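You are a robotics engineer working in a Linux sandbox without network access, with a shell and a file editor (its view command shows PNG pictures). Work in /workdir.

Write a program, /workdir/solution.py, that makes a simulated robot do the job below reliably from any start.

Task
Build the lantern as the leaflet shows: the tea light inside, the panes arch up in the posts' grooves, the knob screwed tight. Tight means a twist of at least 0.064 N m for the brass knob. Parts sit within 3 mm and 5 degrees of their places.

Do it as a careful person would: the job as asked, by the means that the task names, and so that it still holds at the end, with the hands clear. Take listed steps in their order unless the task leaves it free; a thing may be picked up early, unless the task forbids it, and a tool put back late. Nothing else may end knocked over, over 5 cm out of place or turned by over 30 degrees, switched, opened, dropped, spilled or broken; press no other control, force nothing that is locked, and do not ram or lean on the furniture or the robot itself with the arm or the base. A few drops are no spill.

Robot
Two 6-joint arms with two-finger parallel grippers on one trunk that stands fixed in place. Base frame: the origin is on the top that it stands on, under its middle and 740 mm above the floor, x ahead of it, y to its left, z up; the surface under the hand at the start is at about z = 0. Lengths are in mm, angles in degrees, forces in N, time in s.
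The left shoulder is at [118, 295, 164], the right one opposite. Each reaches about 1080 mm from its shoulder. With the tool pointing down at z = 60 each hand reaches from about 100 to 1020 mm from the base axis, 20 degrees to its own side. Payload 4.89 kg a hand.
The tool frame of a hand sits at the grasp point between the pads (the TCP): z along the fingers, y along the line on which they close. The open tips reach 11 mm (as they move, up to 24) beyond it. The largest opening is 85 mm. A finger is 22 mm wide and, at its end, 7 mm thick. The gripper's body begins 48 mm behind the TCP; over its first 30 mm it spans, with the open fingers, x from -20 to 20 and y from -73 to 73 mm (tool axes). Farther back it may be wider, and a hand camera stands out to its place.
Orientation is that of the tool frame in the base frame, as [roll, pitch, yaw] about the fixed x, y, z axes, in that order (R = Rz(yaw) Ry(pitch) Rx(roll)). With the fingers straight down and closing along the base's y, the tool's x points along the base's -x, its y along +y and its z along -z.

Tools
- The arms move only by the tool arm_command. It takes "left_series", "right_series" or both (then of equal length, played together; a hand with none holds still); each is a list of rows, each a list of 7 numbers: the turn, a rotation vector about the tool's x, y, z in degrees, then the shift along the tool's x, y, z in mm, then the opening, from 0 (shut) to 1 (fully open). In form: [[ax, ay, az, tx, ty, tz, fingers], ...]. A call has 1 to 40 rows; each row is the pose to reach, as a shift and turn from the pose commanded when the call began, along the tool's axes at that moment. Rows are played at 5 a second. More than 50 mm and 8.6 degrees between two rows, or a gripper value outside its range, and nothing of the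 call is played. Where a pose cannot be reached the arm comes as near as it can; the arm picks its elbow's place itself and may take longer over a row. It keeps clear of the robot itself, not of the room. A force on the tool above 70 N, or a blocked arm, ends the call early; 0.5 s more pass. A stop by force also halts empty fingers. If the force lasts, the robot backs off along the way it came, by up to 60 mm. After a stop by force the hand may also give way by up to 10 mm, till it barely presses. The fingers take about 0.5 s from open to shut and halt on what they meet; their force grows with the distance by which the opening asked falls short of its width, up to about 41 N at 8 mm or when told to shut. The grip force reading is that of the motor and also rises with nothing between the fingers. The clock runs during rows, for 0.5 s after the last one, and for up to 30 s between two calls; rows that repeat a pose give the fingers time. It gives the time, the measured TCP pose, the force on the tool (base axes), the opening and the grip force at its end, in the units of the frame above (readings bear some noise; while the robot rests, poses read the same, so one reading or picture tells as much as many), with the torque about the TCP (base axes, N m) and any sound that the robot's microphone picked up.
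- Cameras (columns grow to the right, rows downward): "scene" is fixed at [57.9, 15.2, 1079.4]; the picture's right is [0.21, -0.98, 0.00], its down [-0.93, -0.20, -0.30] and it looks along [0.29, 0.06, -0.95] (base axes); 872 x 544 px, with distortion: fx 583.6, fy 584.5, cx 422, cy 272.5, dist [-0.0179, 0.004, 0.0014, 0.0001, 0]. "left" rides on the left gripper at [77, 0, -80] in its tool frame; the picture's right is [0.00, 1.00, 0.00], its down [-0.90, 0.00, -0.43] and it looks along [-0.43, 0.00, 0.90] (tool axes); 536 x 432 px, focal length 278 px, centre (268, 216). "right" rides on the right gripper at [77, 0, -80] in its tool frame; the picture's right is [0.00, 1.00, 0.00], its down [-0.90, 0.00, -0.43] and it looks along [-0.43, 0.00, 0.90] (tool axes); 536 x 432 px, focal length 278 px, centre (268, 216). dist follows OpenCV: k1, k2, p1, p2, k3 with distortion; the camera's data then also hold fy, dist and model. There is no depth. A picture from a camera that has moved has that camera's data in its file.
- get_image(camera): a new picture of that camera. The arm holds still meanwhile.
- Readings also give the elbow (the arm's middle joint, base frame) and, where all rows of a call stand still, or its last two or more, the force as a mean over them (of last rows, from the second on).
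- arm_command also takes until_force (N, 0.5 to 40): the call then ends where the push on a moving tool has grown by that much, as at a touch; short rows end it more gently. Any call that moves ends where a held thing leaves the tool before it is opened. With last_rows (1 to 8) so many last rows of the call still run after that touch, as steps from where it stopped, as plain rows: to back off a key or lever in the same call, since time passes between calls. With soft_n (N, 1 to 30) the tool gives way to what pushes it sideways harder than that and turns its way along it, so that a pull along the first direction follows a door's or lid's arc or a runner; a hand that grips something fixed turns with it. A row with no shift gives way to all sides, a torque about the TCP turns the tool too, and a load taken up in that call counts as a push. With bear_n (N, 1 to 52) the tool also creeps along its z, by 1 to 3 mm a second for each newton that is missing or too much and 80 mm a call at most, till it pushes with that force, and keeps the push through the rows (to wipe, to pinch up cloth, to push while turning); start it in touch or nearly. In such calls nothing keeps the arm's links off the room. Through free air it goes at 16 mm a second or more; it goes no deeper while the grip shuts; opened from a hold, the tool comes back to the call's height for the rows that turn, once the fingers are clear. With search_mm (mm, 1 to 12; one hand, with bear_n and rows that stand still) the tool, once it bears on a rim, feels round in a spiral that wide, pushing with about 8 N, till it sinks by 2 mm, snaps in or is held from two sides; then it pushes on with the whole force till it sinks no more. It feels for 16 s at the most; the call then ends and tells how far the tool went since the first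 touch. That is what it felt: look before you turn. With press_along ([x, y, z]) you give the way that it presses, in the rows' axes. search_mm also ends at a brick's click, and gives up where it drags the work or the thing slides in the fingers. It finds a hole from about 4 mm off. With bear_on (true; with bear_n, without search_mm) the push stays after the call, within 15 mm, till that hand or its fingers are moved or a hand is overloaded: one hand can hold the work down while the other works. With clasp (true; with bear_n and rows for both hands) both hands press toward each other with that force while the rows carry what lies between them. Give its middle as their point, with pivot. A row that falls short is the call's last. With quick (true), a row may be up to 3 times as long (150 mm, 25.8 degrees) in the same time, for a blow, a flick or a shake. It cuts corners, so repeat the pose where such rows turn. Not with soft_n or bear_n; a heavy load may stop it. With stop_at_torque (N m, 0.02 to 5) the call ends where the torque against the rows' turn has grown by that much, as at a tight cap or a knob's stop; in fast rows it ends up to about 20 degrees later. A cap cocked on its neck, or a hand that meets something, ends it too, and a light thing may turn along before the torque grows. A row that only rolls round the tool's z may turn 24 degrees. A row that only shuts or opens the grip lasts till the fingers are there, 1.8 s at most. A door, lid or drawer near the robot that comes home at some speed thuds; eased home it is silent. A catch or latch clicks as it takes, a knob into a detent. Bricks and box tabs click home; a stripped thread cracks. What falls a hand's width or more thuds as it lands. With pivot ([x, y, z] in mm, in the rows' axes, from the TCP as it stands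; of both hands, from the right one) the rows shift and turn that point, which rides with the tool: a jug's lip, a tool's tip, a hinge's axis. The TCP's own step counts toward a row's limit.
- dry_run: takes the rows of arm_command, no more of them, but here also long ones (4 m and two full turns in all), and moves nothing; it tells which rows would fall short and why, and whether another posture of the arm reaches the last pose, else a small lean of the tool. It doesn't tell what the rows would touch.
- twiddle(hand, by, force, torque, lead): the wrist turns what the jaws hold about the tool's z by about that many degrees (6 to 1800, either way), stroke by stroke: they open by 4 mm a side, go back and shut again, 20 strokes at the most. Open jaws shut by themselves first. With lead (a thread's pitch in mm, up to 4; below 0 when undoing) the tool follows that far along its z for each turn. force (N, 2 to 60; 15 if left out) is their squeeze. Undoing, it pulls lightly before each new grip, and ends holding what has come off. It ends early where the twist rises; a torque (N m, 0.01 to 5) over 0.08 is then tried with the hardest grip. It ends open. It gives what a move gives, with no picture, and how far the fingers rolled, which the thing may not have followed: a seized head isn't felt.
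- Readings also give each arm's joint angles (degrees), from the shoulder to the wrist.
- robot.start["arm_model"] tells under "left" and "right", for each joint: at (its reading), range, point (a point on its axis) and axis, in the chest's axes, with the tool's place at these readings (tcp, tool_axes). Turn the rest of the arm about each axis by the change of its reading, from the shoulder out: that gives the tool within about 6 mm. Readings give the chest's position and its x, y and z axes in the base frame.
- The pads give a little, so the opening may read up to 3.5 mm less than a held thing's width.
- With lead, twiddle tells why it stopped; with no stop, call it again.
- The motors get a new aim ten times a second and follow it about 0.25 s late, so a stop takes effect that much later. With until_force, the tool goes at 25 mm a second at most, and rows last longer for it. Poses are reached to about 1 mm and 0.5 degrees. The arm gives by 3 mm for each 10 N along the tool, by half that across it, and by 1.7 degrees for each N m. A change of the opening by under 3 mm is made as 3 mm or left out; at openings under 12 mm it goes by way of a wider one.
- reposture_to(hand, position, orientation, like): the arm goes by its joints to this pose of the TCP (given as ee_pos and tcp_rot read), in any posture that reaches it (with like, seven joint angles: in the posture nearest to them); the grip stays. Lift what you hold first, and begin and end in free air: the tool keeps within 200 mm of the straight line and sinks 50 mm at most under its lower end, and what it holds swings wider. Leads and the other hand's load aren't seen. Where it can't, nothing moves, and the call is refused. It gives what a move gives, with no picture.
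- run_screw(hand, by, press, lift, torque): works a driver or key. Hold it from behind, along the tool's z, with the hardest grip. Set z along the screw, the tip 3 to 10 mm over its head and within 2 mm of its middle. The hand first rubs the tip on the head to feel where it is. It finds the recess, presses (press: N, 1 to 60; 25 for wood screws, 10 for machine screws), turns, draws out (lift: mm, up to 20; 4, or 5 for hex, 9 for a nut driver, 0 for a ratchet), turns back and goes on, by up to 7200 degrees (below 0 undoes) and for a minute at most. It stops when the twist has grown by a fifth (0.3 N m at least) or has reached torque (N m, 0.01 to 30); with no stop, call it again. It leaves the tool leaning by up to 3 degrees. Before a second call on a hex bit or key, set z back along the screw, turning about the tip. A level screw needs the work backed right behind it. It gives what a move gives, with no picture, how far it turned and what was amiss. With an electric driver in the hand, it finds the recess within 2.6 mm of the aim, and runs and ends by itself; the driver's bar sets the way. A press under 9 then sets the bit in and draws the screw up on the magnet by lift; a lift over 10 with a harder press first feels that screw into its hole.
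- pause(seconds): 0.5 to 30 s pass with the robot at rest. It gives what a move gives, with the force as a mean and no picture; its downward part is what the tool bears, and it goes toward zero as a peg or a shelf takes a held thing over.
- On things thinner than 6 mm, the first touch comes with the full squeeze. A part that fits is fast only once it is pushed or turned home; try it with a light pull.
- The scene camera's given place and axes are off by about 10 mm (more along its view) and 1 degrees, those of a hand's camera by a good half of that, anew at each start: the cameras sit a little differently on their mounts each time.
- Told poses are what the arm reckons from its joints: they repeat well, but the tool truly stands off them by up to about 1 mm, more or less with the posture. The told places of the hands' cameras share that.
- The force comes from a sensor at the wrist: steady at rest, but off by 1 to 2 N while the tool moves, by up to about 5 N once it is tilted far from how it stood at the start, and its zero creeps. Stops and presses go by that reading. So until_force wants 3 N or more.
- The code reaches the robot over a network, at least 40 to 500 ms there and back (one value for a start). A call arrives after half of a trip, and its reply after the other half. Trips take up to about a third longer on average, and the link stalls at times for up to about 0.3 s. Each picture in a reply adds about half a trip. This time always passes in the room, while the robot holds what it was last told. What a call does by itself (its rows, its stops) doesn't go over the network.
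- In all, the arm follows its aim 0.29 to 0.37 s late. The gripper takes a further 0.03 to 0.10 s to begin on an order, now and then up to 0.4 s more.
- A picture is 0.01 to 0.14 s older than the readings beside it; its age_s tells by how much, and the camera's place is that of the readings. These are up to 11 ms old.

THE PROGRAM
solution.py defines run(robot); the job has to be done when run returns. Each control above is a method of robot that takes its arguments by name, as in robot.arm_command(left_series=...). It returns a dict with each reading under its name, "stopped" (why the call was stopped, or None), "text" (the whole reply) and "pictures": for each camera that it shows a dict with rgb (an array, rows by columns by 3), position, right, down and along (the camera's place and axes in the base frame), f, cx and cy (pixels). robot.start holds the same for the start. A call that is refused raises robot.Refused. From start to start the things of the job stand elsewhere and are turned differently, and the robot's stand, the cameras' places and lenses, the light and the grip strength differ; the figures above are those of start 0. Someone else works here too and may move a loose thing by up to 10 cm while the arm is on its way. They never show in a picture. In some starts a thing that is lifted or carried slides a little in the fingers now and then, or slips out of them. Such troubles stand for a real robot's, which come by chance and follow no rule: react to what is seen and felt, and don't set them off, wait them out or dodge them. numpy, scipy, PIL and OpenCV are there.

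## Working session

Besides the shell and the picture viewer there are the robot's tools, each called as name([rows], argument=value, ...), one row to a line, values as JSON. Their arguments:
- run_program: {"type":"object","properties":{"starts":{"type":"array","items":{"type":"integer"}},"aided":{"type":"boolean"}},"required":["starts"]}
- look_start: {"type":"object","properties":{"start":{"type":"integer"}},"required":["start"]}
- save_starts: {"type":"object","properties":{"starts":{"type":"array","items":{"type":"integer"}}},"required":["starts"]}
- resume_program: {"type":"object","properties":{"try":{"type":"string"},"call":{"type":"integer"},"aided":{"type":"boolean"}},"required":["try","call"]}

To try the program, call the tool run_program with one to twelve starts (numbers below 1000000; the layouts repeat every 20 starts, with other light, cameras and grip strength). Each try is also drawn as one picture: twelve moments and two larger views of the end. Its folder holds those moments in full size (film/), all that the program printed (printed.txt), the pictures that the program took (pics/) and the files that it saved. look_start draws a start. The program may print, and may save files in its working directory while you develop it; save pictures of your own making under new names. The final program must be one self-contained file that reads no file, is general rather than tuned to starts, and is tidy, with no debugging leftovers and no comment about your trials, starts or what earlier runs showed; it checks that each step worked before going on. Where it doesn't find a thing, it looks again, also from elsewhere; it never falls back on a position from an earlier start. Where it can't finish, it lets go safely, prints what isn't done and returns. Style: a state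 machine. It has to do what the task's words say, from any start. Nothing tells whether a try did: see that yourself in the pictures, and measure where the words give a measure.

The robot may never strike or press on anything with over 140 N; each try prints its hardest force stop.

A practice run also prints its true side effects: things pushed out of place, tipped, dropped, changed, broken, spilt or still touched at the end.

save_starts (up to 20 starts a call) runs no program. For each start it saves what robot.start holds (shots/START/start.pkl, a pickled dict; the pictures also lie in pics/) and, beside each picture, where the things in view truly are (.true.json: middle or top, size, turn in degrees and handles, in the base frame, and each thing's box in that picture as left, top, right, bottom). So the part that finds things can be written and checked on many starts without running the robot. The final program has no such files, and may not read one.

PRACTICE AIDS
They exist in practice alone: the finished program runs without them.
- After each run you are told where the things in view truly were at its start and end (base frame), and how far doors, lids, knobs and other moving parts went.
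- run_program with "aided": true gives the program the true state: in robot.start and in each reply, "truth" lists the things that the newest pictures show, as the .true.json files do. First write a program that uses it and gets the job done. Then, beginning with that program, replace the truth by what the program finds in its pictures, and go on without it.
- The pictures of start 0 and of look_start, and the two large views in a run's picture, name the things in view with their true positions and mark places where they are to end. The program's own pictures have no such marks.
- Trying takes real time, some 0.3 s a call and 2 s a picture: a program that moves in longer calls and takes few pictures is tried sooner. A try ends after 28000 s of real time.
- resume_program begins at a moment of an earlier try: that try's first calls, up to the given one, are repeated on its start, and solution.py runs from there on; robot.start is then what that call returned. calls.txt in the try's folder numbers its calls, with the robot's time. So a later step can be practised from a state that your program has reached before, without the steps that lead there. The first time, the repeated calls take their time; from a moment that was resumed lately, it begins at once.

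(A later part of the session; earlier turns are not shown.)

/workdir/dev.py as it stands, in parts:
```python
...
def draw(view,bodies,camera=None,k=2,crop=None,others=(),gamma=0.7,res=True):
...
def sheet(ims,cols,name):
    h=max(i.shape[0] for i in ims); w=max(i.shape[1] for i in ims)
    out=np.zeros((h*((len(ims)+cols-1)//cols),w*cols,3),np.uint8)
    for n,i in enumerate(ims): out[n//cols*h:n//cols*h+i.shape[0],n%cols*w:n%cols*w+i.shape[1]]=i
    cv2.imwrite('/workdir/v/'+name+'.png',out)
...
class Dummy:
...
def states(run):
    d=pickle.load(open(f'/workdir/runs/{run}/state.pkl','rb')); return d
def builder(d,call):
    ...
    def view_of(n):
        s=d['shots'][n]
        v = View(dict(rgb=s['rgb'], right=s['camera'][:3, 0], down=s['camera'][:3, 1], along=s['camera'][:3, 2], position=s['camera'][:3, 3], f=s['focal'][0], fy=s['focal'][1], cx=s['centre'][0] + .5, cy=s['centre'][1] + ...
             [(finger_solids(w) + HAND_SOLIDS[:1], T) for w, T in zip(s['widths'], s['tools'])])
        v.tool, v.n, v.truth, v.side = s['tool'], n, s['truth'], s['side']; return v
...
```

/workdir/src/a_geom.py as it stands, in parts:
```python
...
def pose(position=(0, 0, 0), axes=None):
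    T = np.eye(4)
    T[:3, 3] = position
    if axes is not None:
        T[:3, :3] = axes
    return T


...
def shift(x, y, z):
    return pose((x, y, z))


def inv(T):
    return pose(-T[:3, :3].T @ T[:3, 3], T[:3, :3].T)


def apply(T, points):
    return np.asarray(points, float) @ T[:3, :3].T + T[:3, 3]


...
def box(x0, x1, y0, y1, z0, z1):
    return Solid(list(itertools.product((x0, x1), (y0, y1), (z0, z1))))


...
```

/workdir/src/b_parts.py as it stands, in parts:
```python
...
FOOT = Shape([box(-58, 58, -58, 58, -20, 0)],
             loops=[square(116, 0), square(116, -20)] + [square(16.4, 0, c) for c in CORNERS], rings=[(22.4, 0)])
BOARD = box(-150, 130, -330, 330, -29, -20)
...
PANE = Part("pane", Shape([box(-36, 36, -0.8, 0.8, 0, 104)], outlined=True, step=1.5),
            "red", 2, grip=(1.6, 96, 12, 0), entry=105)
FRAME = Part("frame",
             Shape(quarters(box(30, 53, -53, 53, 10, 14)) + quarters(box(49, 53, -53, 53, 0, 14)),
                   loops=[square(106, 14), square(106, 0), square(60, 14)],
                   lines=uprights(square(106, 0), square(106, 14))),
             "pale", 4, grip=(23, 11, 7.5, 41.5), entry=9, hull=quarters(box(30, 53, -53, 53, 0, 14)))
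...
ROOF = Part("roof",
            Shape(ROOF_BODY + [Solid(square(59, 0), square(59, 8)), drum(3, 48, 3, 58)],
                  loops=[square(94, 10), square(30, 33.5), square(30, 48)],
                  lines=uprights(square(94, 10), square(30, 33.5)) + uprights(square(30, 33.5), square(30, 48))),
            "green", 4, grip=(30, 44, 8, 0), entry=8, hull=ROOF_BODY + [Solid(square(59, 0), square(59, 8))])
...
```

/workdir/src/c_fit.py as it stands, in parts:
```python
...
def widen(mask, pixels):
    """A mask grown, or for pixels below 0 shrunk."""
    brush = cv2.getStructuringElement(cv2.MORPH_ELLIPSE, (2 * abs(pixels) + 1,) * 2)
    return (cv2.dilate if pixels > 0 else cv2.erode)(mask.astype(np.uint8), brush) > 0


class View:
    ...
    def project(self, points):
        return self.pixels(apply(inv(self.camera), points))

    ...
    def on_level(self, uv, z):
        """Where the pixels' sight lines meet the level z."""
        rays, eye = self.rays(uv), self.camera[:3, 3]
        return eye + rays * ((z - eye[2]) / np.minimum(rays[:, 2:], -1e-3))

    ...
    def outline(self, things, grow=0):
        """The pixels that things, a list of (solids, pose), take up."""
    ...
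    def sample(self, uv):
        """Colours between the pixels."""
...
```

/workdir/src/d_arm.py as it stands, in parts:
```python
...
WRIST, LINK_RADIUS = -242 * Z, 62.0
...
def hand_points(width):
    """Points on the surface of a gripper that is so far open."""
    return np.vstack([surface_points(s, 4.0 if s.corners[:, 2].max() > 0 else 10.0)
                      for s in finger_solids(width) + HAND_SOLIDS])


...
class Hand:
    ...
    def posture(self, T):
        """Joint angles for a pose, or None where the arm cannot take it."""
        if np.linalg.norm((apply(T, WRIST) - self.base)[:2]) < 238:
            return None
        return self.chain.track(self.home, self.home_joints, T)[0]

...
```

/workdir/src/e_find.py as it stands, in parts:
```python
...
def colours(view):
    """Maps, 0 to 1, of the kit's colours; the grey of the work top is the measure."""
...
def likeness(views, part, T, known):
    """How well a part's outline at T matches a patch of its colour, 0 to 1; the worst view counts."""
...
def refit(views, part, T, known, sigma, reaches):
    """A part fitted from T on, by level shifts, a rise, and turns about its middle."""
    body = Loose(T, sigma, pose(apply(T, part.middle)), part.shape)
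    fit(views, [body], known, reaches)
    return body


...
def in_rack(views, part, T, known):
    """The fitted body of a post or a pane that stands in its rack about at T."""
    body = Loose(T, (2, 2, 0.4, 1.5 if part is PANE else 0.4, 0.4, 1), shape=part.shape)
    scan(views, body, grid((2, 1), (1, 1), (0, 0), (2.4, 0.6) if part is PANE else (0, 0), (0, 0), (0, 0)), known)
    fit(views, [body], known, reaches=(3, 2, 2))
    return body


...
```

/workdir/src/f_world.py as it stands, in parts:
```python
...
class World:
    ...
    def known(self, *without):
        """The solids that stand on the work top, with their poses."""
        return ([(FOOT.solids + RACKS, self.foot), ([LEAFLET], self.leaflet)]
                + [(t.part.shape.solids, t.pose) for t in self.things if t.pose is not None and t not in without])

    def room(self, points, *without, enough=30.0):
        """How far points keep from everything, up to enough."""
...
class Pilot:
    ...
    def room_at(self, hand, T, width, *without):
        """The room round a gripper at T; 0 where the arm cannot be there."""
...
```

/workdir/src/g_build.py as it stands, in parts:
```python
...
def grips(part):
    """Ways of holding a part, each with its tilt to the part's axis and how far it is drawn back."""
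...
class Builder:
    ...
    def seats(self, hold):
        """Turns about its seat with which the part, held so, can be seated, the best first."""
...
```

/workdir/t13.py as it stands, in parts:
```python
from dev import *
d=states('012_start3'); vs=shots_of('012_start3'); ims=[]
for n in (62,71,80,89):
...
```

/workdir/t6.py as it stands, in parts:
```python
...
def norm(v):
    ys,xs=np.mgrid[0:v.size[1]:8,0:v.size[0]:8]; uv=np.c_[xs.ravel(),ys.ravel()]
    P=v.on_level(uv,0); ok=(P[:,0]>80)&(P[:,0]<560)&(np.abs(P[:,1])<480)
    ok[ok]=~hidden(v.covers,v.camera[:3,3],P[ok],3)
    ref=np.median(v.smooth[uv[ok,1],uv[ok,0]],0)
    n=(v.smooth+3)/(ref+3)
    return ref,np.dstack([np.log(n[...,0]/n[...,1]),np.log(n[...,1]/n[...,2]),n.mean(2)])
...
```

View /workdir/v/a.png

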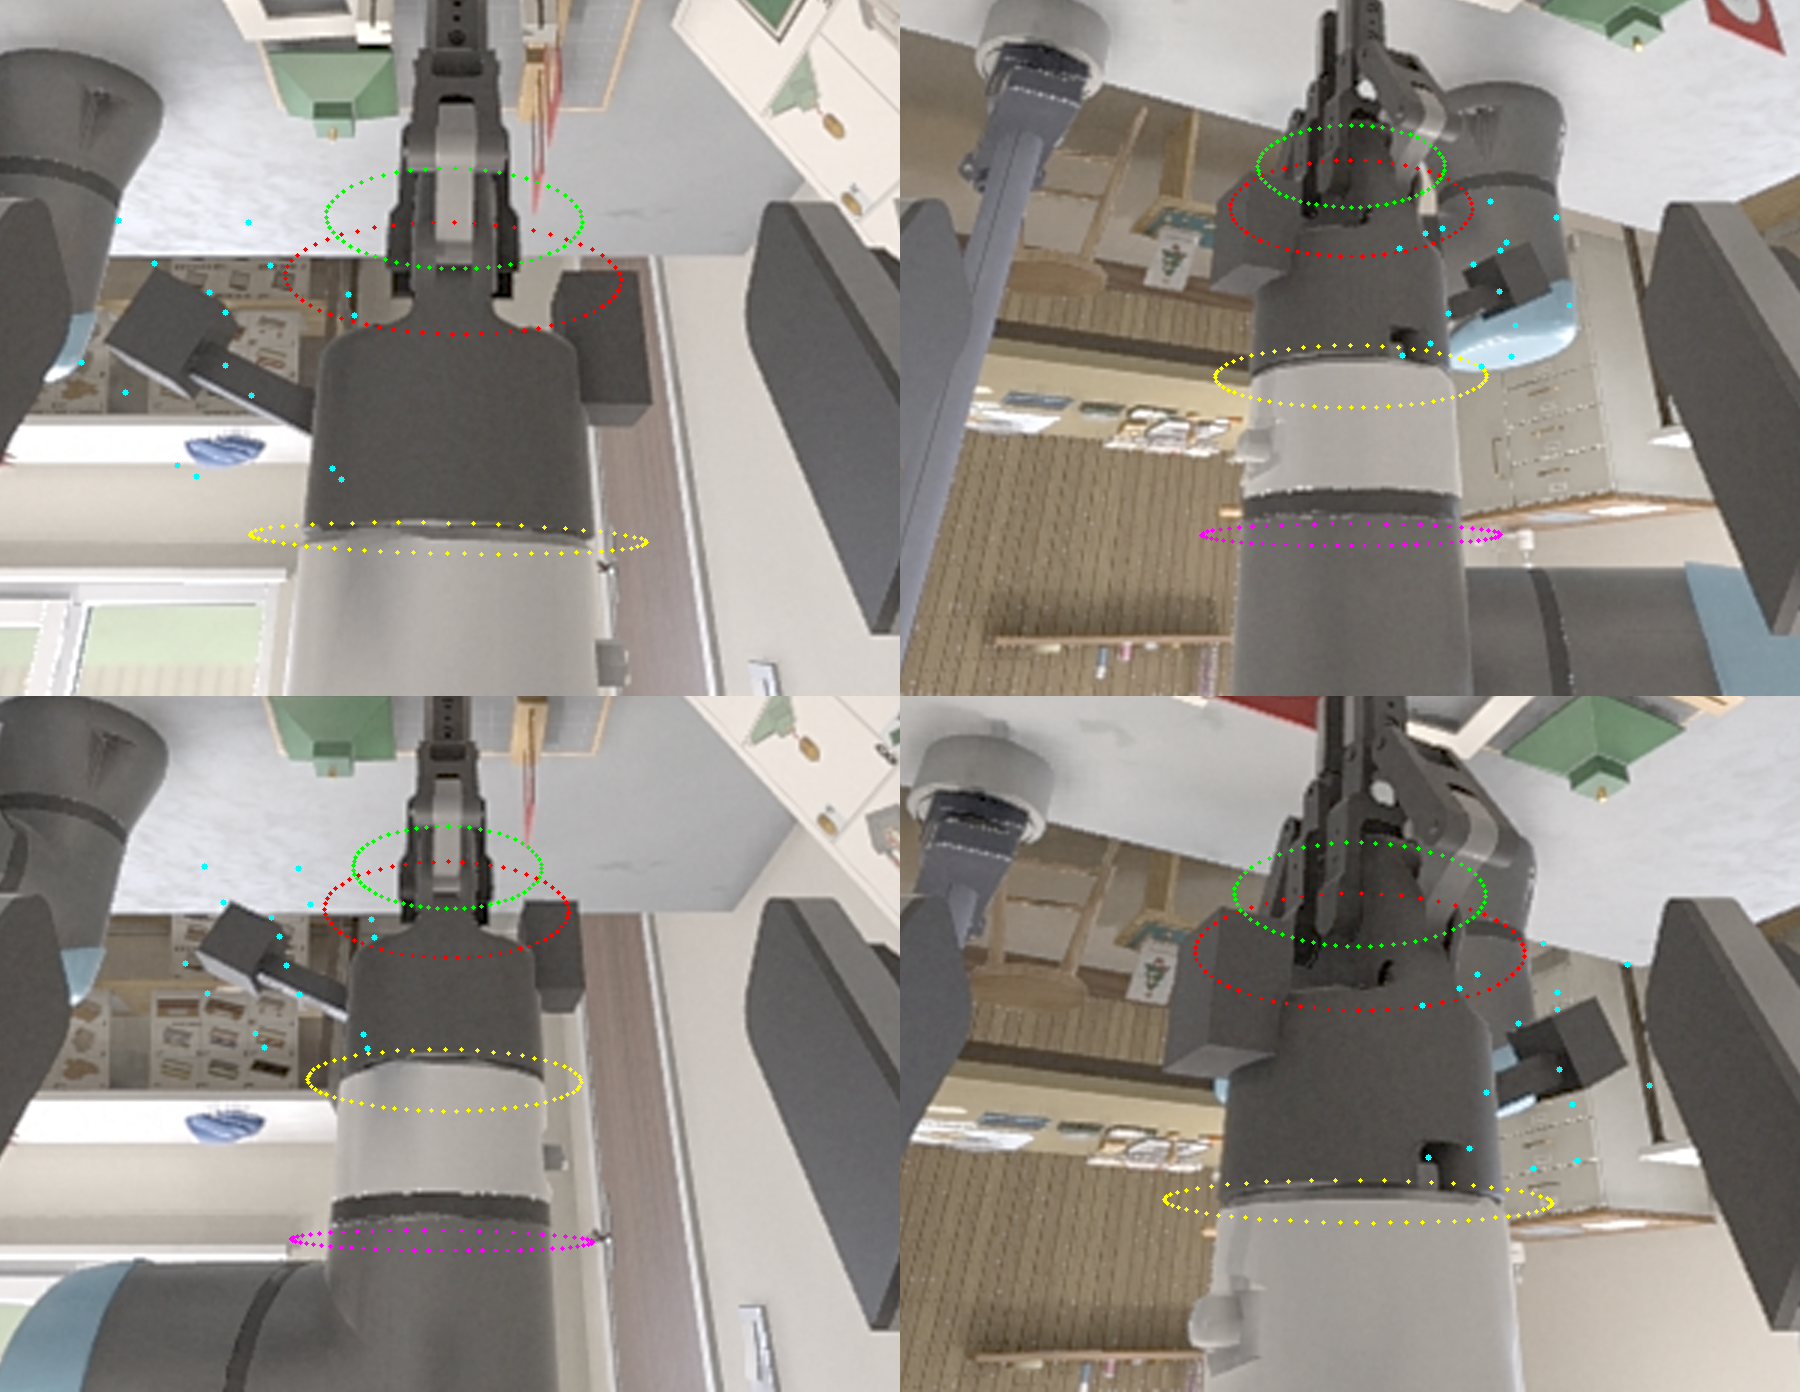

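```bash
cd /workdir && cat > solution.py <<'EOF'
import numpy as np
def run(robot):
    r=robot.start
    print({k:r[k] for k in r if k.startswith('left_')})
    for k in range(7):
        r=robot.twiddle(hand='left',by=1800 if k==0 else 140,torque=0.1,lead=1.0)
        print([l for l in r['text'].split('\n') if not l.startswith('right') and not l.startswith('chest') and 'elbow' not in l])
        p=robot.get_image(camera='left')
        print([(t['centre'],t['tilt'],t['yaw']) for t in p['truth'] if 'knob' in t['name']])
        if r['stopped']: break
EOF
```

```text
(no output)
```

resume_program(try="013_start9", call=397, aided=true)

```text
start 9: the program ran to its end; ended at 726 s after 6 calls; force stops 0; side effects: lantern knob is still touched; picture: runs/014_start9/film.png
truly, at the start (base frame, mm): brass candle holder middle [178.0, 73.0, 17.0], turned 58.0 degrees; battery tea light middle [442.0, 282.0, 36.0], turned -176.0 degrees; grooved post middle [325.0, 255.0, 69.0], turned -90.0 degrees; grooved post middle [395.0, 255.0, 69.0], turned 0.0 degrees; grooved post middle [325.0, 185.0, 69.0], turned 0.0 degrees; grooved post middle [395.0, 185.0, 69.0], turned 180.0 degrees; stamped acetate pane middle [398.0, -160.0, 61.0], turned -90.0 degrees; stamped acetate pane middle [328.0, -160.0, 61.0], turned -90.0 degrees; stamped acetate pane middle [398.0, -270.0, 61.0], turned -90.0 degrees; stamped acetate pane middle [328.0, -270.0, 61.0], turned -90.0 degrees; square lantern frame middle [169.0, -53.0, 14.0], turned 106.0 degrees; lantern roof middle [242.0, -272.0, 38.0], turned -90.0 degrees; brass knob middle [211.0, 152.0, 22.0], turned 1.0 degrees; lantern leaflet middle [581.0, 27.0, 133.0], turned -89.0 degrees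; lantern foot middle [335.0, 5.0, 19.0], turned -90.0 degrees; lantern board middle [325.0, 5.0, 14.0], turned -90.0 degrees
truly, at the end (base frame, mm): brass candle holder middle [335.0, 6.0, 32.0], turned 115.0 degrees; battery tea light middle [334.0, 5.0, 52.0], turned -117.0 degrees; grooved post middle [375.0, -35.0, 74.0], turned -90.0 degrees; grooved post middle [295.0, 45.0, 74.0], turned 90.0 degrees; grooved post middle [295.0, -35.0, 74.0], turned 179.0 degrees; grooved post middle [375.0, 45.0, 74.0], turned -1.0 degrees; stamped acetate pane middle [295.0, 6.0, 81.0], turned 90.0 degrees; stamped acetate pane middle [335.0, 45.0, 81.0], turned 0.0 degrees; stamped acetate pane middle [375.0, 5.0, 81.0], turned 89.0 degrees; stamped acetate pane middle [335.0, -35.0, 81.0], turned -180.0 degrees; square lantern frame middle [335.0, 4.0, 132.0], turned -90.0 degrees; lantern roof middle [335.0, 4.0, 161.0], turned -1.0 degrees; brass knob middle [335.0, 4.0, 196.0], turned -98.0 degrees; lantern foot middle [335.0, 5.0, 19.0], turned -90.0 degrees; lantern board middle [325.0, 5.0, 14.0], turned -90.0 degrees; lantern leaflet middle [581.0, 27.0, 133.0], turned -89.0 degrees
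{'left_ee_pos': [334.1, 6.4, 215.0], 'left_tcp_rot': [-179.7, 1.8, 149.5], 'left_wrist_force': [-0.4, -0.4, -0.2], 'left_moment': [0.07, -0.08, 0.02], 'left_grip_width': 24.0, 'left_finger_force': 39.4, 'left_joint angles': [40.8, 0.3, 0.0, 109.8, 111.9, 90.0, 10.3], 'left_elbow': [57.1, 413.1, 589.2]}
['time: 687.6', 'left_ee_pos: [332.5, 7.4, 220.4]', 'left_tcp_rot: [179.3, -1.4, -10.1]', 'left_wrist_force: [0.1, -0.2, -0.9]', 'left_mean force: [0.08, -0.27, -0.81]', 'left_moment: [0.03, 0.01, 0.01]', 'left_grip_width: 36.1', 'left_finger_force: 0.0', 'left_joint angles: [40.9, 0.0, 0.0, 109.3, 110.8, 90.1, -149.2]', 'fingers rolled: 1060.0', 'strokes: 7']
[([335.0, 5.0, 196.0], 0, 87.0)]
['time: 709.8', 'left_ee_pos: [332.7, 6.6, 220.5]', 'left_tcp_rot: [178.2, -0.6, 29.9]', 'left_wrist_force: [0.0, -0.5, -0.7]', 'left_mean force: [-0.09, -0.54, -0.84]', 'left_moment: [0.06, -0.01, 0.01]', 'left_grip_width: 34.3', 'left_finger_force: 0.0', 'left_joint angles: [40.9, -0.2, 0.0, 109.5, 111.3, 90.0, -109.3]', 'fingers rolled: 140.0', 'strokes: 3']
[([334.0, 6.0, 196.0], 0, -52.0)]
['time: 726.2', 'left_ee_pos: [333.2, 6.8, 232.0]', 'left_tcp_rot: [179.1, 1.7, 109.8]', 'left_wrist_force: [-0.7, -0.6, -0.2]', 'left_mean force: [-0.73, -0.44, 1.33]', 'left_moment: [0.09, -0.08, 0.02]', 'left_grip_width: 0.0', 'left_finger_force: 31.7', 'left_joint angles: [40.8, -0.6, 0.0, 108.2, 109.5, 90.0, -29.4]', 'fingers rolled: 40.0', 'strokes: 1', 'stopped: the grip shut on nothing']
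[([335.0, 4.0, 196.0], 0, -98.0)]
```

```bash
cd /workdir && cat > t14.py <<'EOF'
from dev import *
d=states('013_start13'); b=builder(d,373); print(b.name,[h.base for h in b.rig.hands])
th=b.thing
for h in b.rig.hands:
  b.hand=h
  for tilt,back,g in grips(ROOF):
    T=th.pose@g
    if back: continue
    q=h.posture(T); w=apply(T,WRIST)
    r=b.pilot.room_at(h,T,48,th)
    if q is not None: print(h.side,tilt,T[:3,0],'rad',np.linalg.norm((w-h.base)[:2]).round(),'room',round(r,1),round(b.world.room(apply(T,hand_points(48)),th),1),round(b.pilot.room_at(h,T@shift(0,0,-25),48),1),'seats',b.seats(inv(g)) if r>0 else '')
EOF
python3 t14.py | head -40; grep -n -B3 -A3 'trouble: the frame is not' runs/012_start4/printed.txt runs/013_start9/printed.txt | cut -c1-170; grep -n -B4 -A3 'trouble: the \(candle\|tea\)' runs/013_start0/printed.txt runs/013_start10/printed.txt | cut -c1-170
```

```text
recover [array([ 59.9, 420.1, 164.1]), array([  59.9, -419.9,  164.1])]
left 0 [ 0. -1. -0.] rad 754.0 room 30.0 30.0 15.3 seats [np.float64(270.0), np.float64(0.0), np.float64(180.0), np.float64(90.0)]
left 32 [ 0.   -0.85  0.53] rad 620.0 room 30.0 30.0 9.0 seats []
left 32 [ 0.   -0.85 -0.53] rad 889.0 room 30.0 30.0 0.0 seats []
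left 8 [ 0.   -0.99  0.14] rad 719.0 room 30.0 30.0 13.6 seats [np.float64(270.0), np.float64(0.0), np.float64(180.0), np.float64(90.0)]
left 8 [ 0.   -0.99 -0.14] rad 790.0 room 30.0 30.0 13.6 seats [np.float64(270.0), np.float64(0.0), np.float64(180.0), np.float64(90.0)]
left 24 [ 0.   -0.91 -0.41] rad 858.0 room 30.0 30.0 9.2 seats []
left 16 [ 0.   -0.96  0.27] rad 685.0 room 30.0 30.0 11.6 seats [np.float64(270.0), np.float64(0.0), np.float64(180.0), np.float64(90.0)]
left 16 [ 0.   -0.96 -0.28] rad 824.0 room 30.0 30.0 11.6 seats [np.float64(270.0), np.float64(0.0), np.float64(180.0), np.float64(90.0)]
left 24 [ 0.   -0.91  0.41] rad 651.0 room 30.0 30.0 9.2 seats []
left 0 [1. 0. 0.] rad 754.0 room 30.0 30.0 15.3 seats [np.float64(180.0), np.float64(270.0), np.float64(90.0), np.float64(0.0)]
left 32 [0.85 0.   0.53] rad 743.0 room 0.0 30.0 0.0 seats 
left 32 [ 0.85  0.   -0.53] rad 790.0 room 30.0 30.0 9.0 seats []
left 8 [0.99 0.   0.14] rad 749.0 room 30.0 30.0 13.6 seats [np.float64(180.0), np.float64(270.0), np.float64(90.0), np.float64(0.0)]
left 8 [ 0.99  0.   -0.14] rad 761.0 room 30.0 30.0 13.6 seats [np.float64(180.0), np.float64(270.0), np.float64(90.0), np.float64(0.0)]
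left 24 [ 0.91  0.   -0.41] rad 779.0 room 30.0 30.0 9.2 seats []
left 16 [0.96 0.   0.28] rad 745.0 room 30.0 30.0 11.6 seats [np.float64(180.0), np.float64(270.0), np.float64(90.0), np.float64(0.0)]
left 16 [ 0.96  0.   -0.28] rad 770.0 room 30.0 30.0 11.6 seats [np.float64(180.0), np.float64(270.0), np.float64(90.0), np.float64(0.0)]
left 24 [0.91 0.   0.41] rad 743.0 room 0.0 30.0 0.0 seats 
left 0 [-0.  1.  0.] rad 754.0 room 30.0 30.0 15.3 seats [np.float64(90.0), np.float64(180.0), np.float64(0.0), np.float64(270.0)]
left 32 [-0.    0.85  0.53] rad 889.0 room 30.0 30.0 0.0 seats []
left 32 [-0.    0.85 -0.53] rad 620.0 room 30.0 30.0 9.0 seats []
left 8 [-0.    0.99  0.14] rad 790.0 room 30.0 30.0 13.6 seats [np.float64(90.0), np.float64(180.0), np.float64(0.0), np.float64(270.0)]
left 8 [-0.    0.99 -0.14] rad 719.0 room 30.0 30.0 13.6 seats [np.float64(90.0), np.float64(180.0), np.float64(0.0), np.float64(270.0)]
left 24 [-0.    0.91 -0.41] rad 651.0 room 30.0 30.0 9.2 seats []
left 16 [-0.    0.96  0.28] rad 824.0 room 30.0 30.0 11.6 seats [np.float64(90.0), np.float64(180.0), np.float64(0.0), np.float64(270.0)]
left 16 [-0.    0.96 -0.27] rad 685.0 room 30.0 30.0 11.6 seats [np.float64(90.0), np.float64(180.0), np.float64(0.0), np.float64(270.0)]
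left 24 [-0.    0.91  0.41] rad 858.0 room 30.0 30.0 9.2 seats []
left 0 [-1. -0. -0.] rad 754.0 room 30.0 30.0 15.3 seats [np.float64(0.0), np.float64(90.0), np.float64(270.0), np.float64(180.0)]
left 32 [-0.85 -0.    0.53] rad 790.0 room 30.0 30.0 9.0 seats []
left 32 [-0.85 -0.   -0.53] rad 743.0 room 0.0 30.0 0.0 seats 
left 8 [-0.99 -0.    0.14] rad 761.0 room 30.0 30.0 13.6 seats [np.float64(0.0), np.float64(90.0), np.float64(270.0), np.float64(180.0)]
left 8 [-0.99 -0.   -0.14] rad 749.0 room 30.0 30.0 13.6 seats [np.float64(0.0), np.float64(90.0), np.float64(270.0), np.float64(180.0)]
left 24 [-0.91 -0.   -0.41] rad 743.0 room 0.0 30.0 0.0 seats 
left 16 [-0.96 -0.    0.28] rad 770.0 room 30.0 30.0 11.6 seats [np.float64(0.0), np.float64(90.0), np.float64(270.0), np.float64(180.0)]
left 16 [-0.96 -0.   -0.28] rad 745.0 room 30.0 30.0 11.6 seats [np.float64(0.0), np.float64(90.0), np.float64(270.0), np.float64(180.0)]
left 24 [-0.91 -0.    0.41] rad 779.0 room 30.0 30.0 9.2 seats []
right 32 [ 0.   -0.85  0.53] rad 269.0 room 30.0 30.0 9.0 seats []
right 24 [ 0.   -0.91  0.41] rad 242.0 room 30.0 30.0 9.2 seats []
right 24 [ 0.91  0.   -0.41] rad 257.0 room 30.0 30.0 9.2 seats []
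runs/012_start4/printed.txt-314-   at [ 243.04 -209.22   15.91] lean 0.1 yaw 14.8 [([243.0, -208.0, 16.0], 0, -165.0)]
runs/012_start4/printed.txt-315-[approach] call 320 t=461 frame right
runs/012_start4/printed.txt-316-[grasp] call 322 t=466 frame right
runs/012_start4/printed.txt:317:trouble: the frame is not where it was
runs/012_start4/printed.txt-318-[recover] call 323 t=466 frame right
runs/012_start4/printed.txt-319-[find] call 325 t=469 frame right
runs/012_start4/printed.txt-320-   at [ 243.   -209.18   16.3 ] lean 0.2 yaw 14.8 [([243.0, -208.0, 16.0], 0, -165.0)]
--
runs/013_start9/printed.txt-320-[choose] call 318 t=499 pane right
runs/013_start9/printed.txt-321-[find] call 318 t=499 frame right
runs/013_start9/printed.txt-322-   at [169.16 -52.04  14.11] lean 6.4 yaw 15.7 [([169.0, -53.0, 14.0], 6, 106.0)]
runs/013_start9/printed.txt:323:trouble: the frame is not where it was
runs/013_start9/printed.txt-324-[recover] call 326 t=514 frame right
runs/013_start9/printed.txt-325-[find] call 328 t=519 frame right
runs/013_start9/printed.txt-326-   at [169.09 -51.74  14.27] lean 6.2 yaw 15.6 [([169.0, -53.0, 14.0], 6, 106.0)]
runs/013_start0/printed.txt-6-   cpu 23.6
runs/013_start0/printed.txt-7-[choose] call 49 t=60  right
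runs/013_start0/printed.txt-8-[find] call 49 t=60 candle holder right
runs/013_start0/printed.txt-9-   at [180.4  257.8    9.46] lean 0.0 yaw -0.1 [([171.0, 271.0, 10.0], 0, 29.0)]
runs/013_start0/printed.txt:10:trouble: the candle holder is not where it was
runs/013_start0/printed.txt-11-[recover] call 57 t=85 candle holder left
runs/013_start0/printed.txt-12-[find] call 59 t=89 candle holder left
runs/013_start0/printed.txt-13-   at [169.84 270.83  10.34] lean 0.1 yaw 0.5 [([171.0, 271.0, 10.0], 0, 29.0)]
--
runs/013_start10/printed.txt-32-[choose] call 78 t=124 candle holder left
runs/013_start10/printed.txt-33-[find] call 78 t=124 tea light left
runs/013_start10/printed.txt-34-   cpu 5.0
runs/013_start10/printed.txt-35-   at [159.96 -85.26  26.64] lean 0.1 yaw 0.1 [([138.0, -4.0, 27.0], 0, -3.0)]
runs/013_start10/printed.txt:36:trouble: the tea light is not where it was
runs/013_start10/printed.txt-37-[recover] call 86 t=138 tea light right
runs/013_start10/printed.txt-38-[find] call 88 t=144 tea light right
runs/013_start10/printed.txt-39-   cpu 3.6
```

```bash
cd /workdir && cat > t15.py <<'EOF'
from dev import *
ims=[]
for run,call,k in (('012_start4',323,3),('013_start9',326,2)):
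    d=states(run); b=builder(d,call); th=b.thing; known=b.world.known(th)
    vs=[b.view_of(n) for n in range(b.nshots-k,b.nshots)]
    for v in vs:
        body=refit([v],FRAME,th.pose,known,(2,2,2,2,2,2),(3,2))
        print(run,v.n,'like',likeness([v],FRAME,body.pose,known),'sup',body.support,body.seen)
        ims+= [draw(v,[body],others=known,k=1), cv2.cvtColor((colours(v)['pale']*255).astype(np.uint8),cv2.COLOR_GRAY2BGR)]
sheet(ims,4,'a')
EOF
python3 t15.py
```

```text
012_start4 91 like 0.80499995 sup 1.0 272
012_start4 92 like 0.81841594 sup 1.0 212
012_start4 93 like 0.3175107 sup 0.9678571428571429 280
013_start9 95 like 0.8894508 sup 0.990506329113924 316
013_start9 96 like 0.30489466 sup 0.9808917197452229 314
```

View /workdir/v/a.png

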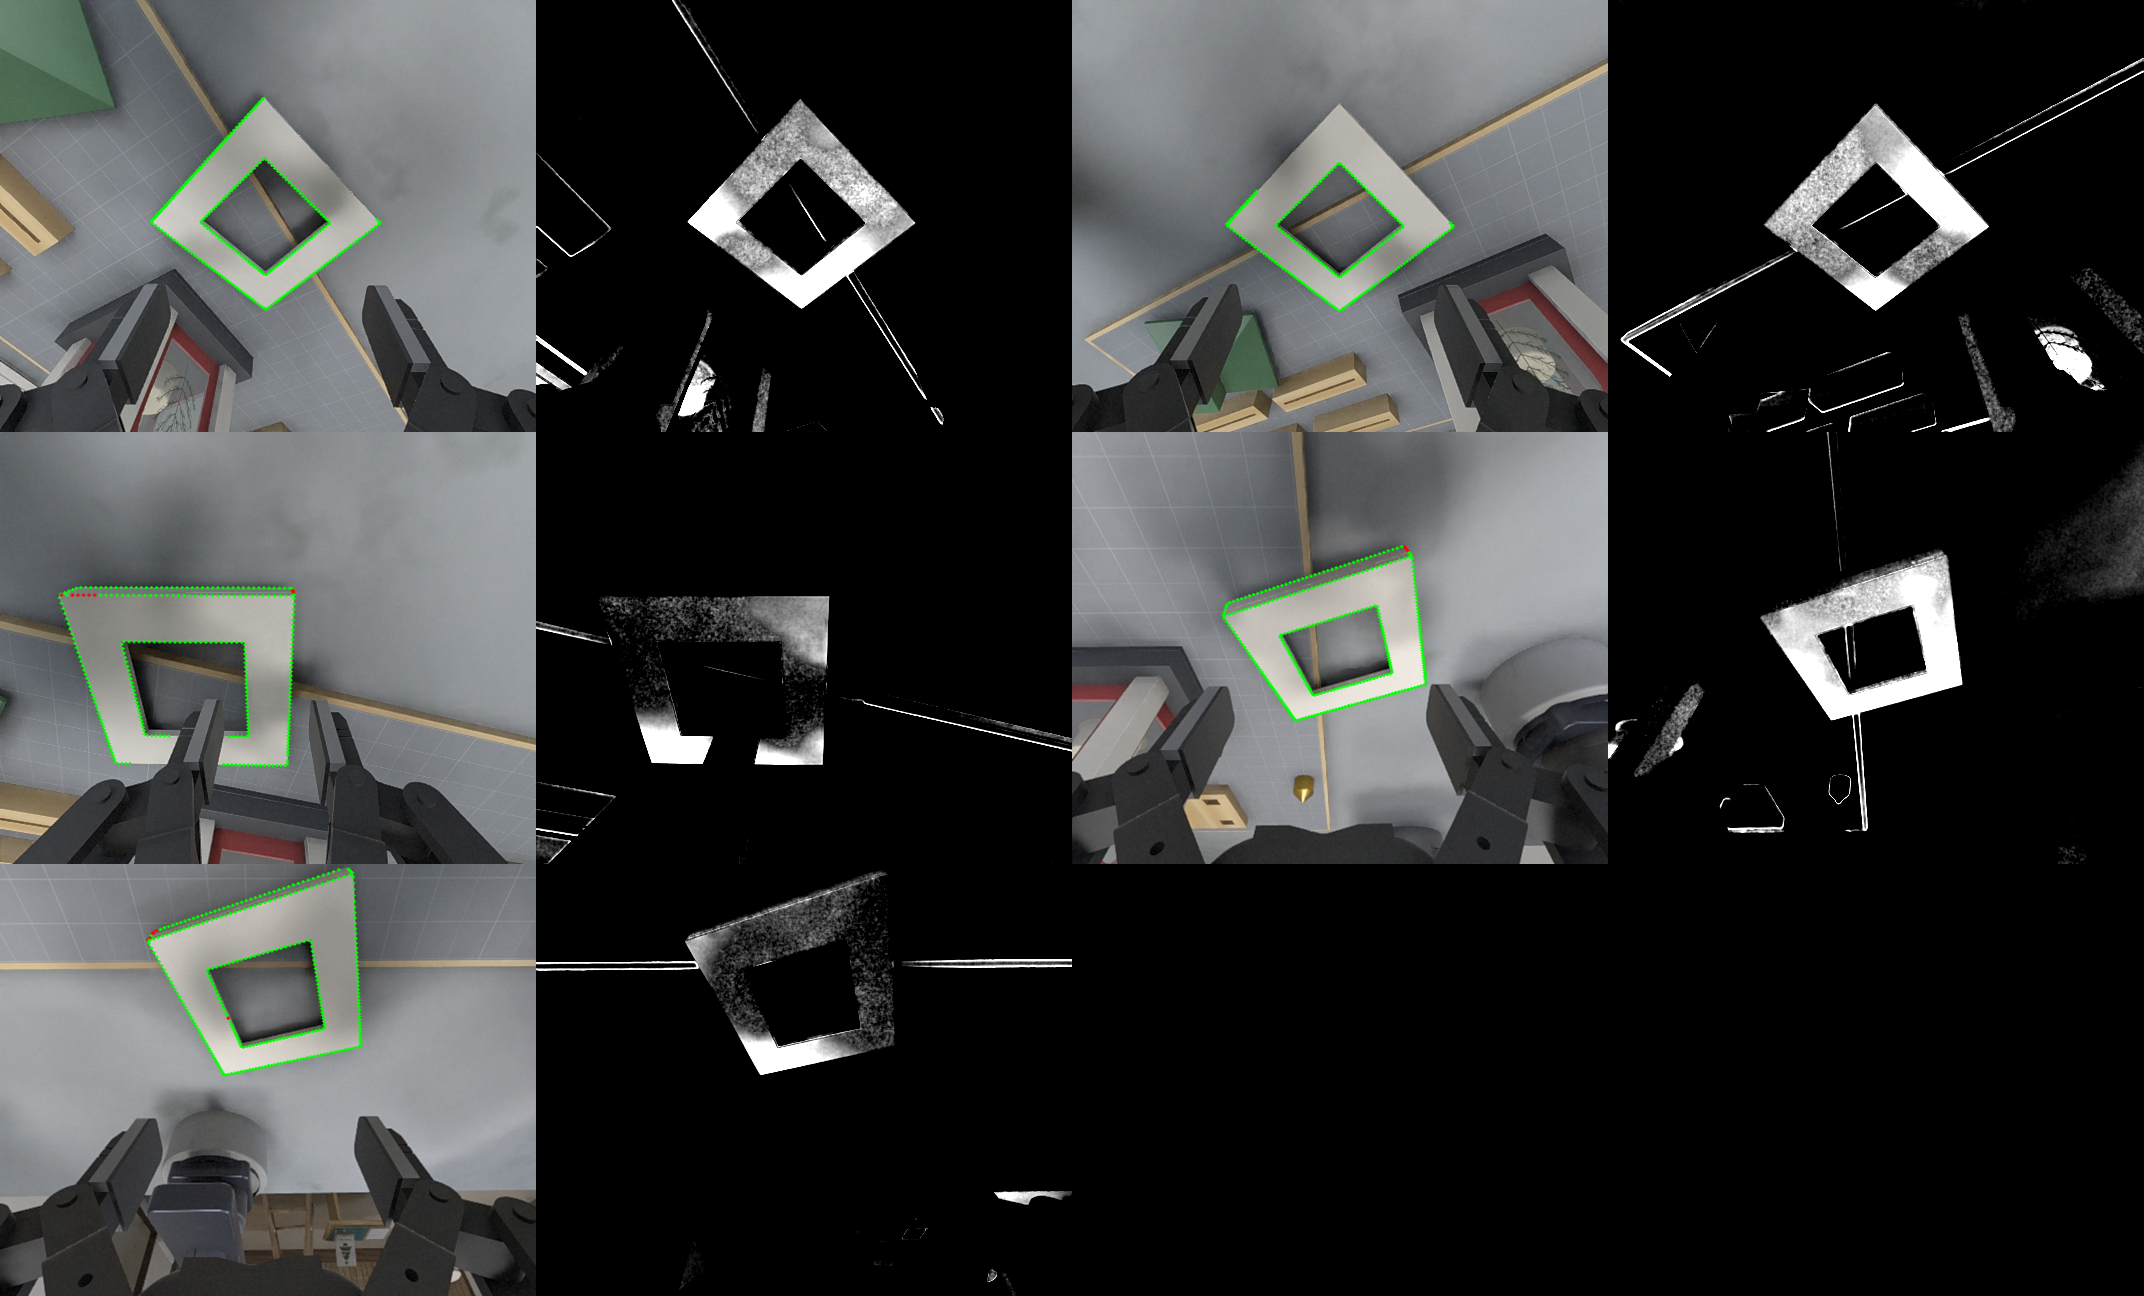

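```bash
cd /workdir && cat > t16.py <<'EOF'
from dev import *
import gc
out={}
def feats(view):
    rows, columns = np.mgrid[4:view.size[1]:8, 4:view.size[0]:8].reshape(2, -1)
    ground = view.on_level(np.c_[columns, rows], 0)
    free = ~view.outline(view.covers, 4)[rows, columns]
    near = free & (ground[:, 0] > 80) & (ground[:, 0] < 540) & (np.abs(ground[:, 1]) < 500)
    samples = view.smooth[rows, columns][near if near.sum() > 200 else free]
    plain = np.ptp(samples, axis=1) < 0.25 * samples.mean(1)
    samples = samples[plain] if plain.sum() > 100 else samples
    level = samples.mean(1)
    middling = (level >= np.percentile(level, 25)) & (level <= np.percentile(level, 75))
    rgb = (cv2.GaussianBlur(view.smooth,(0,0),1.2) + 5) / (np.median(samples[middling], 0) + 5)
    return np.dstack([np.log(rgb[..., 0] / rgb[..., 1]), np.log(rgb[..., 1] / rgb[..., 2]), np.log(rgb.mean(2))])
rng=np.random.default_rng(0)
for run in ['013_start%d'%k for k in (0,8,9,10,11,12,13)]+['012_start%d'%k for k in (3,4,7)]:
    d=states(run); calls=sorted(d['saved'])
    for c in calls:
        if d['saved'][c][0] not in('approach',): continue
        b=builder(d,c); w=b.world
        if any(t.pose is None for t in w.things): continue
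        for n in range(b.nshots-len(b.views),b.nshots):
            v=b.view_of(n); F=feats(v); cov=v.outline(v.covers,6)
            def add(name,m):
                m=m&~cov
                if m.sum()>60: out.setdefault(name,[]).append(F[m][rng.choice(m.sum(),60)])
            for t in w.things:
                if t.part.colour=='pale':
                    add(t.part.name,v.outline([(t.part.hull,t.pose)],-2)&~v.outline(w.known(t)[2:],3))
            allm=v.outline(w.known(),10); bd=v.outline([([BOARD],w.foot)])
            add('board',widen(bd,-8)&~allm)
            add('table',v.outline([([box(-300,250,-560,560,-30,-29)],w.foot)])&~widen(bd,8)&~allm&~v.outline([([box(-300,140,-600,600,0,300)],np.eye(4))]))
            add('foot',v.outline([(FOOT.solids,w.foot)],-3)&~v.outline(w.known()[2:],4))
    del d; gc.collect()
pickle.dump(out,open('v/col.pkl','wb'))
for k,a in out.items():
    m=np.array([np.median(x,0) for x in a]); a=np.vstack(a)
    print(k,len(m)); 
    for nm,f in (('warm',lambda a:a[:,0]),('yellow',lambda a:a[:,1]),('sum',lambda a:a[:,0]+a[:,1]),('bright',lambda a:a[:,2])): print('   ',nm,np.round(np.percentile(f(a),[1,5,25,50,75,95,99]),3).tolist())
EOF
python3 t16.py
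```

```text
tea light 73
    warm [0.005, 0.046, 0.066, 0.077, 0.102, 0.309, 0.331]
    yellow [0.091, 0.112, 0.137, 0.156, 0.182, 0.6, 0.65]
    sum [0.117, 0.158, 0.201, 0.234, 0.279, 0.908, 0.979]
    bright [-0.442, -0.241, 0.129, 0.395, 0.618, 0.762, 0.809]
post 363
    warm [-0.01, 0.007, 0.032, 0.046, 0.065, 0.175, 0.208]
    yellow [-0.039, -0.012, 0.041, 0.069, 0.103, 0.29, 0.386]
    sum [-0.045, 0.001, 0.074, 0.115, 0.165, 0.466, 0.59]
    bright [-1.089, -0.838, -0.317, 0.001, 0.183, 0.442, 0.632]
board 184
    warm [-0.037, -0.025, -0.011, -0.004, 0.002, 0.013, 0.066]
    yellow [-0.046, -0.033, -0.02, -0.011, -0.002, 0.011, 0.093]
    sum [-0.074, -0.054, -0.03, -0.015, -0.002, 0.021, 0.156]
    bright [-0.628, -0.442, -0.149, -0.006, 0.09, 0.219, 0.315]
table 160
    warm [-0.034, -0.025, -0.013, -0.005, 0.002, 0.014, 0.044]
    yellow [-0.04, -0.022, -0.009, 0.0, 0.009, 0.023, 0.051]
    sum [-0.07, -0.042, -0.02, -0.005, 0.009, 0.03, 0.093]
    bright [-0.575, -0.378, -0.097, 0.043, 0.188, 0.351, 0.442]
foot 153
    warm [-0.054, -0.036, -0.014, 0.001, 0.014, 0.031, 0.052]
    yellow [-0.091, -0.074, -0.045, -0.02, -0.002, 0.016, 0.028]
    sum [-0.129, -0.103, -0.058, -0.016, 0.011, 0.039, 0.058]
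    bright [-1.904, -1.43, -1.145, -0.846, -0.517, -0.246, -0.088]
frame 88
    warm [-0.024, 0.023, 0.042, 0.051, 0.058, 0.069, 0.081]
    yellow [0.002, 0.045, 0.071, 0.083, 0.093, 0.106, 0.123]
    sum [0.007, 0.071, 0.115, 0.134, 0.149, 0.172, 0.199]
    bright [-1.267, -0.563, -0.001, 0.487, 0.69, 0.818, 0.899]
```

```bash
cd /workdir && cat > t17.py <<'EOF'
from dev import *
d=states('012_start3'); ims=[]
for c in sorted(d['saved']):
    if d['saved'][c][0]=='approach':
        b=builder(d,c)
        if b.thing.part is PANE and len(ims)<2:
            v=b.views[0]; T=in_rack([v],PANE,b.thing.stand,b.world.known(b.thing)).pose
            side=np.sign(apply(inv(T),v.camera[:3,3])[1])
            xs,zs=np.meshgrid(np.arange(-40,40,.2),np.arange(108,-4,-.2))
            im=v.sample(v.project(apply(T,np.stack([xs,0*xs+side,zs],-1))))[:,:,::-1].clip(0,255).astype(np.uint8).copy()
            for z in range(0,105,10): cv2.line(im,(0,int((108-z)*5)),(400,int((108-z)*5)),(0,255,255),1); cv2.putText(im,str(z),(0,int((108-z)*5)),0,.4,(255,255,255))
            for x in range(-30,31,10): cv2.line(im,(int((x+40)*5),0),(int((x+40)*5),560),(0,255,255),1)
            ims.append(im)
sheet(ims,2,'a')
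EOF
python3 t17.py
```

```text
(no output)
```

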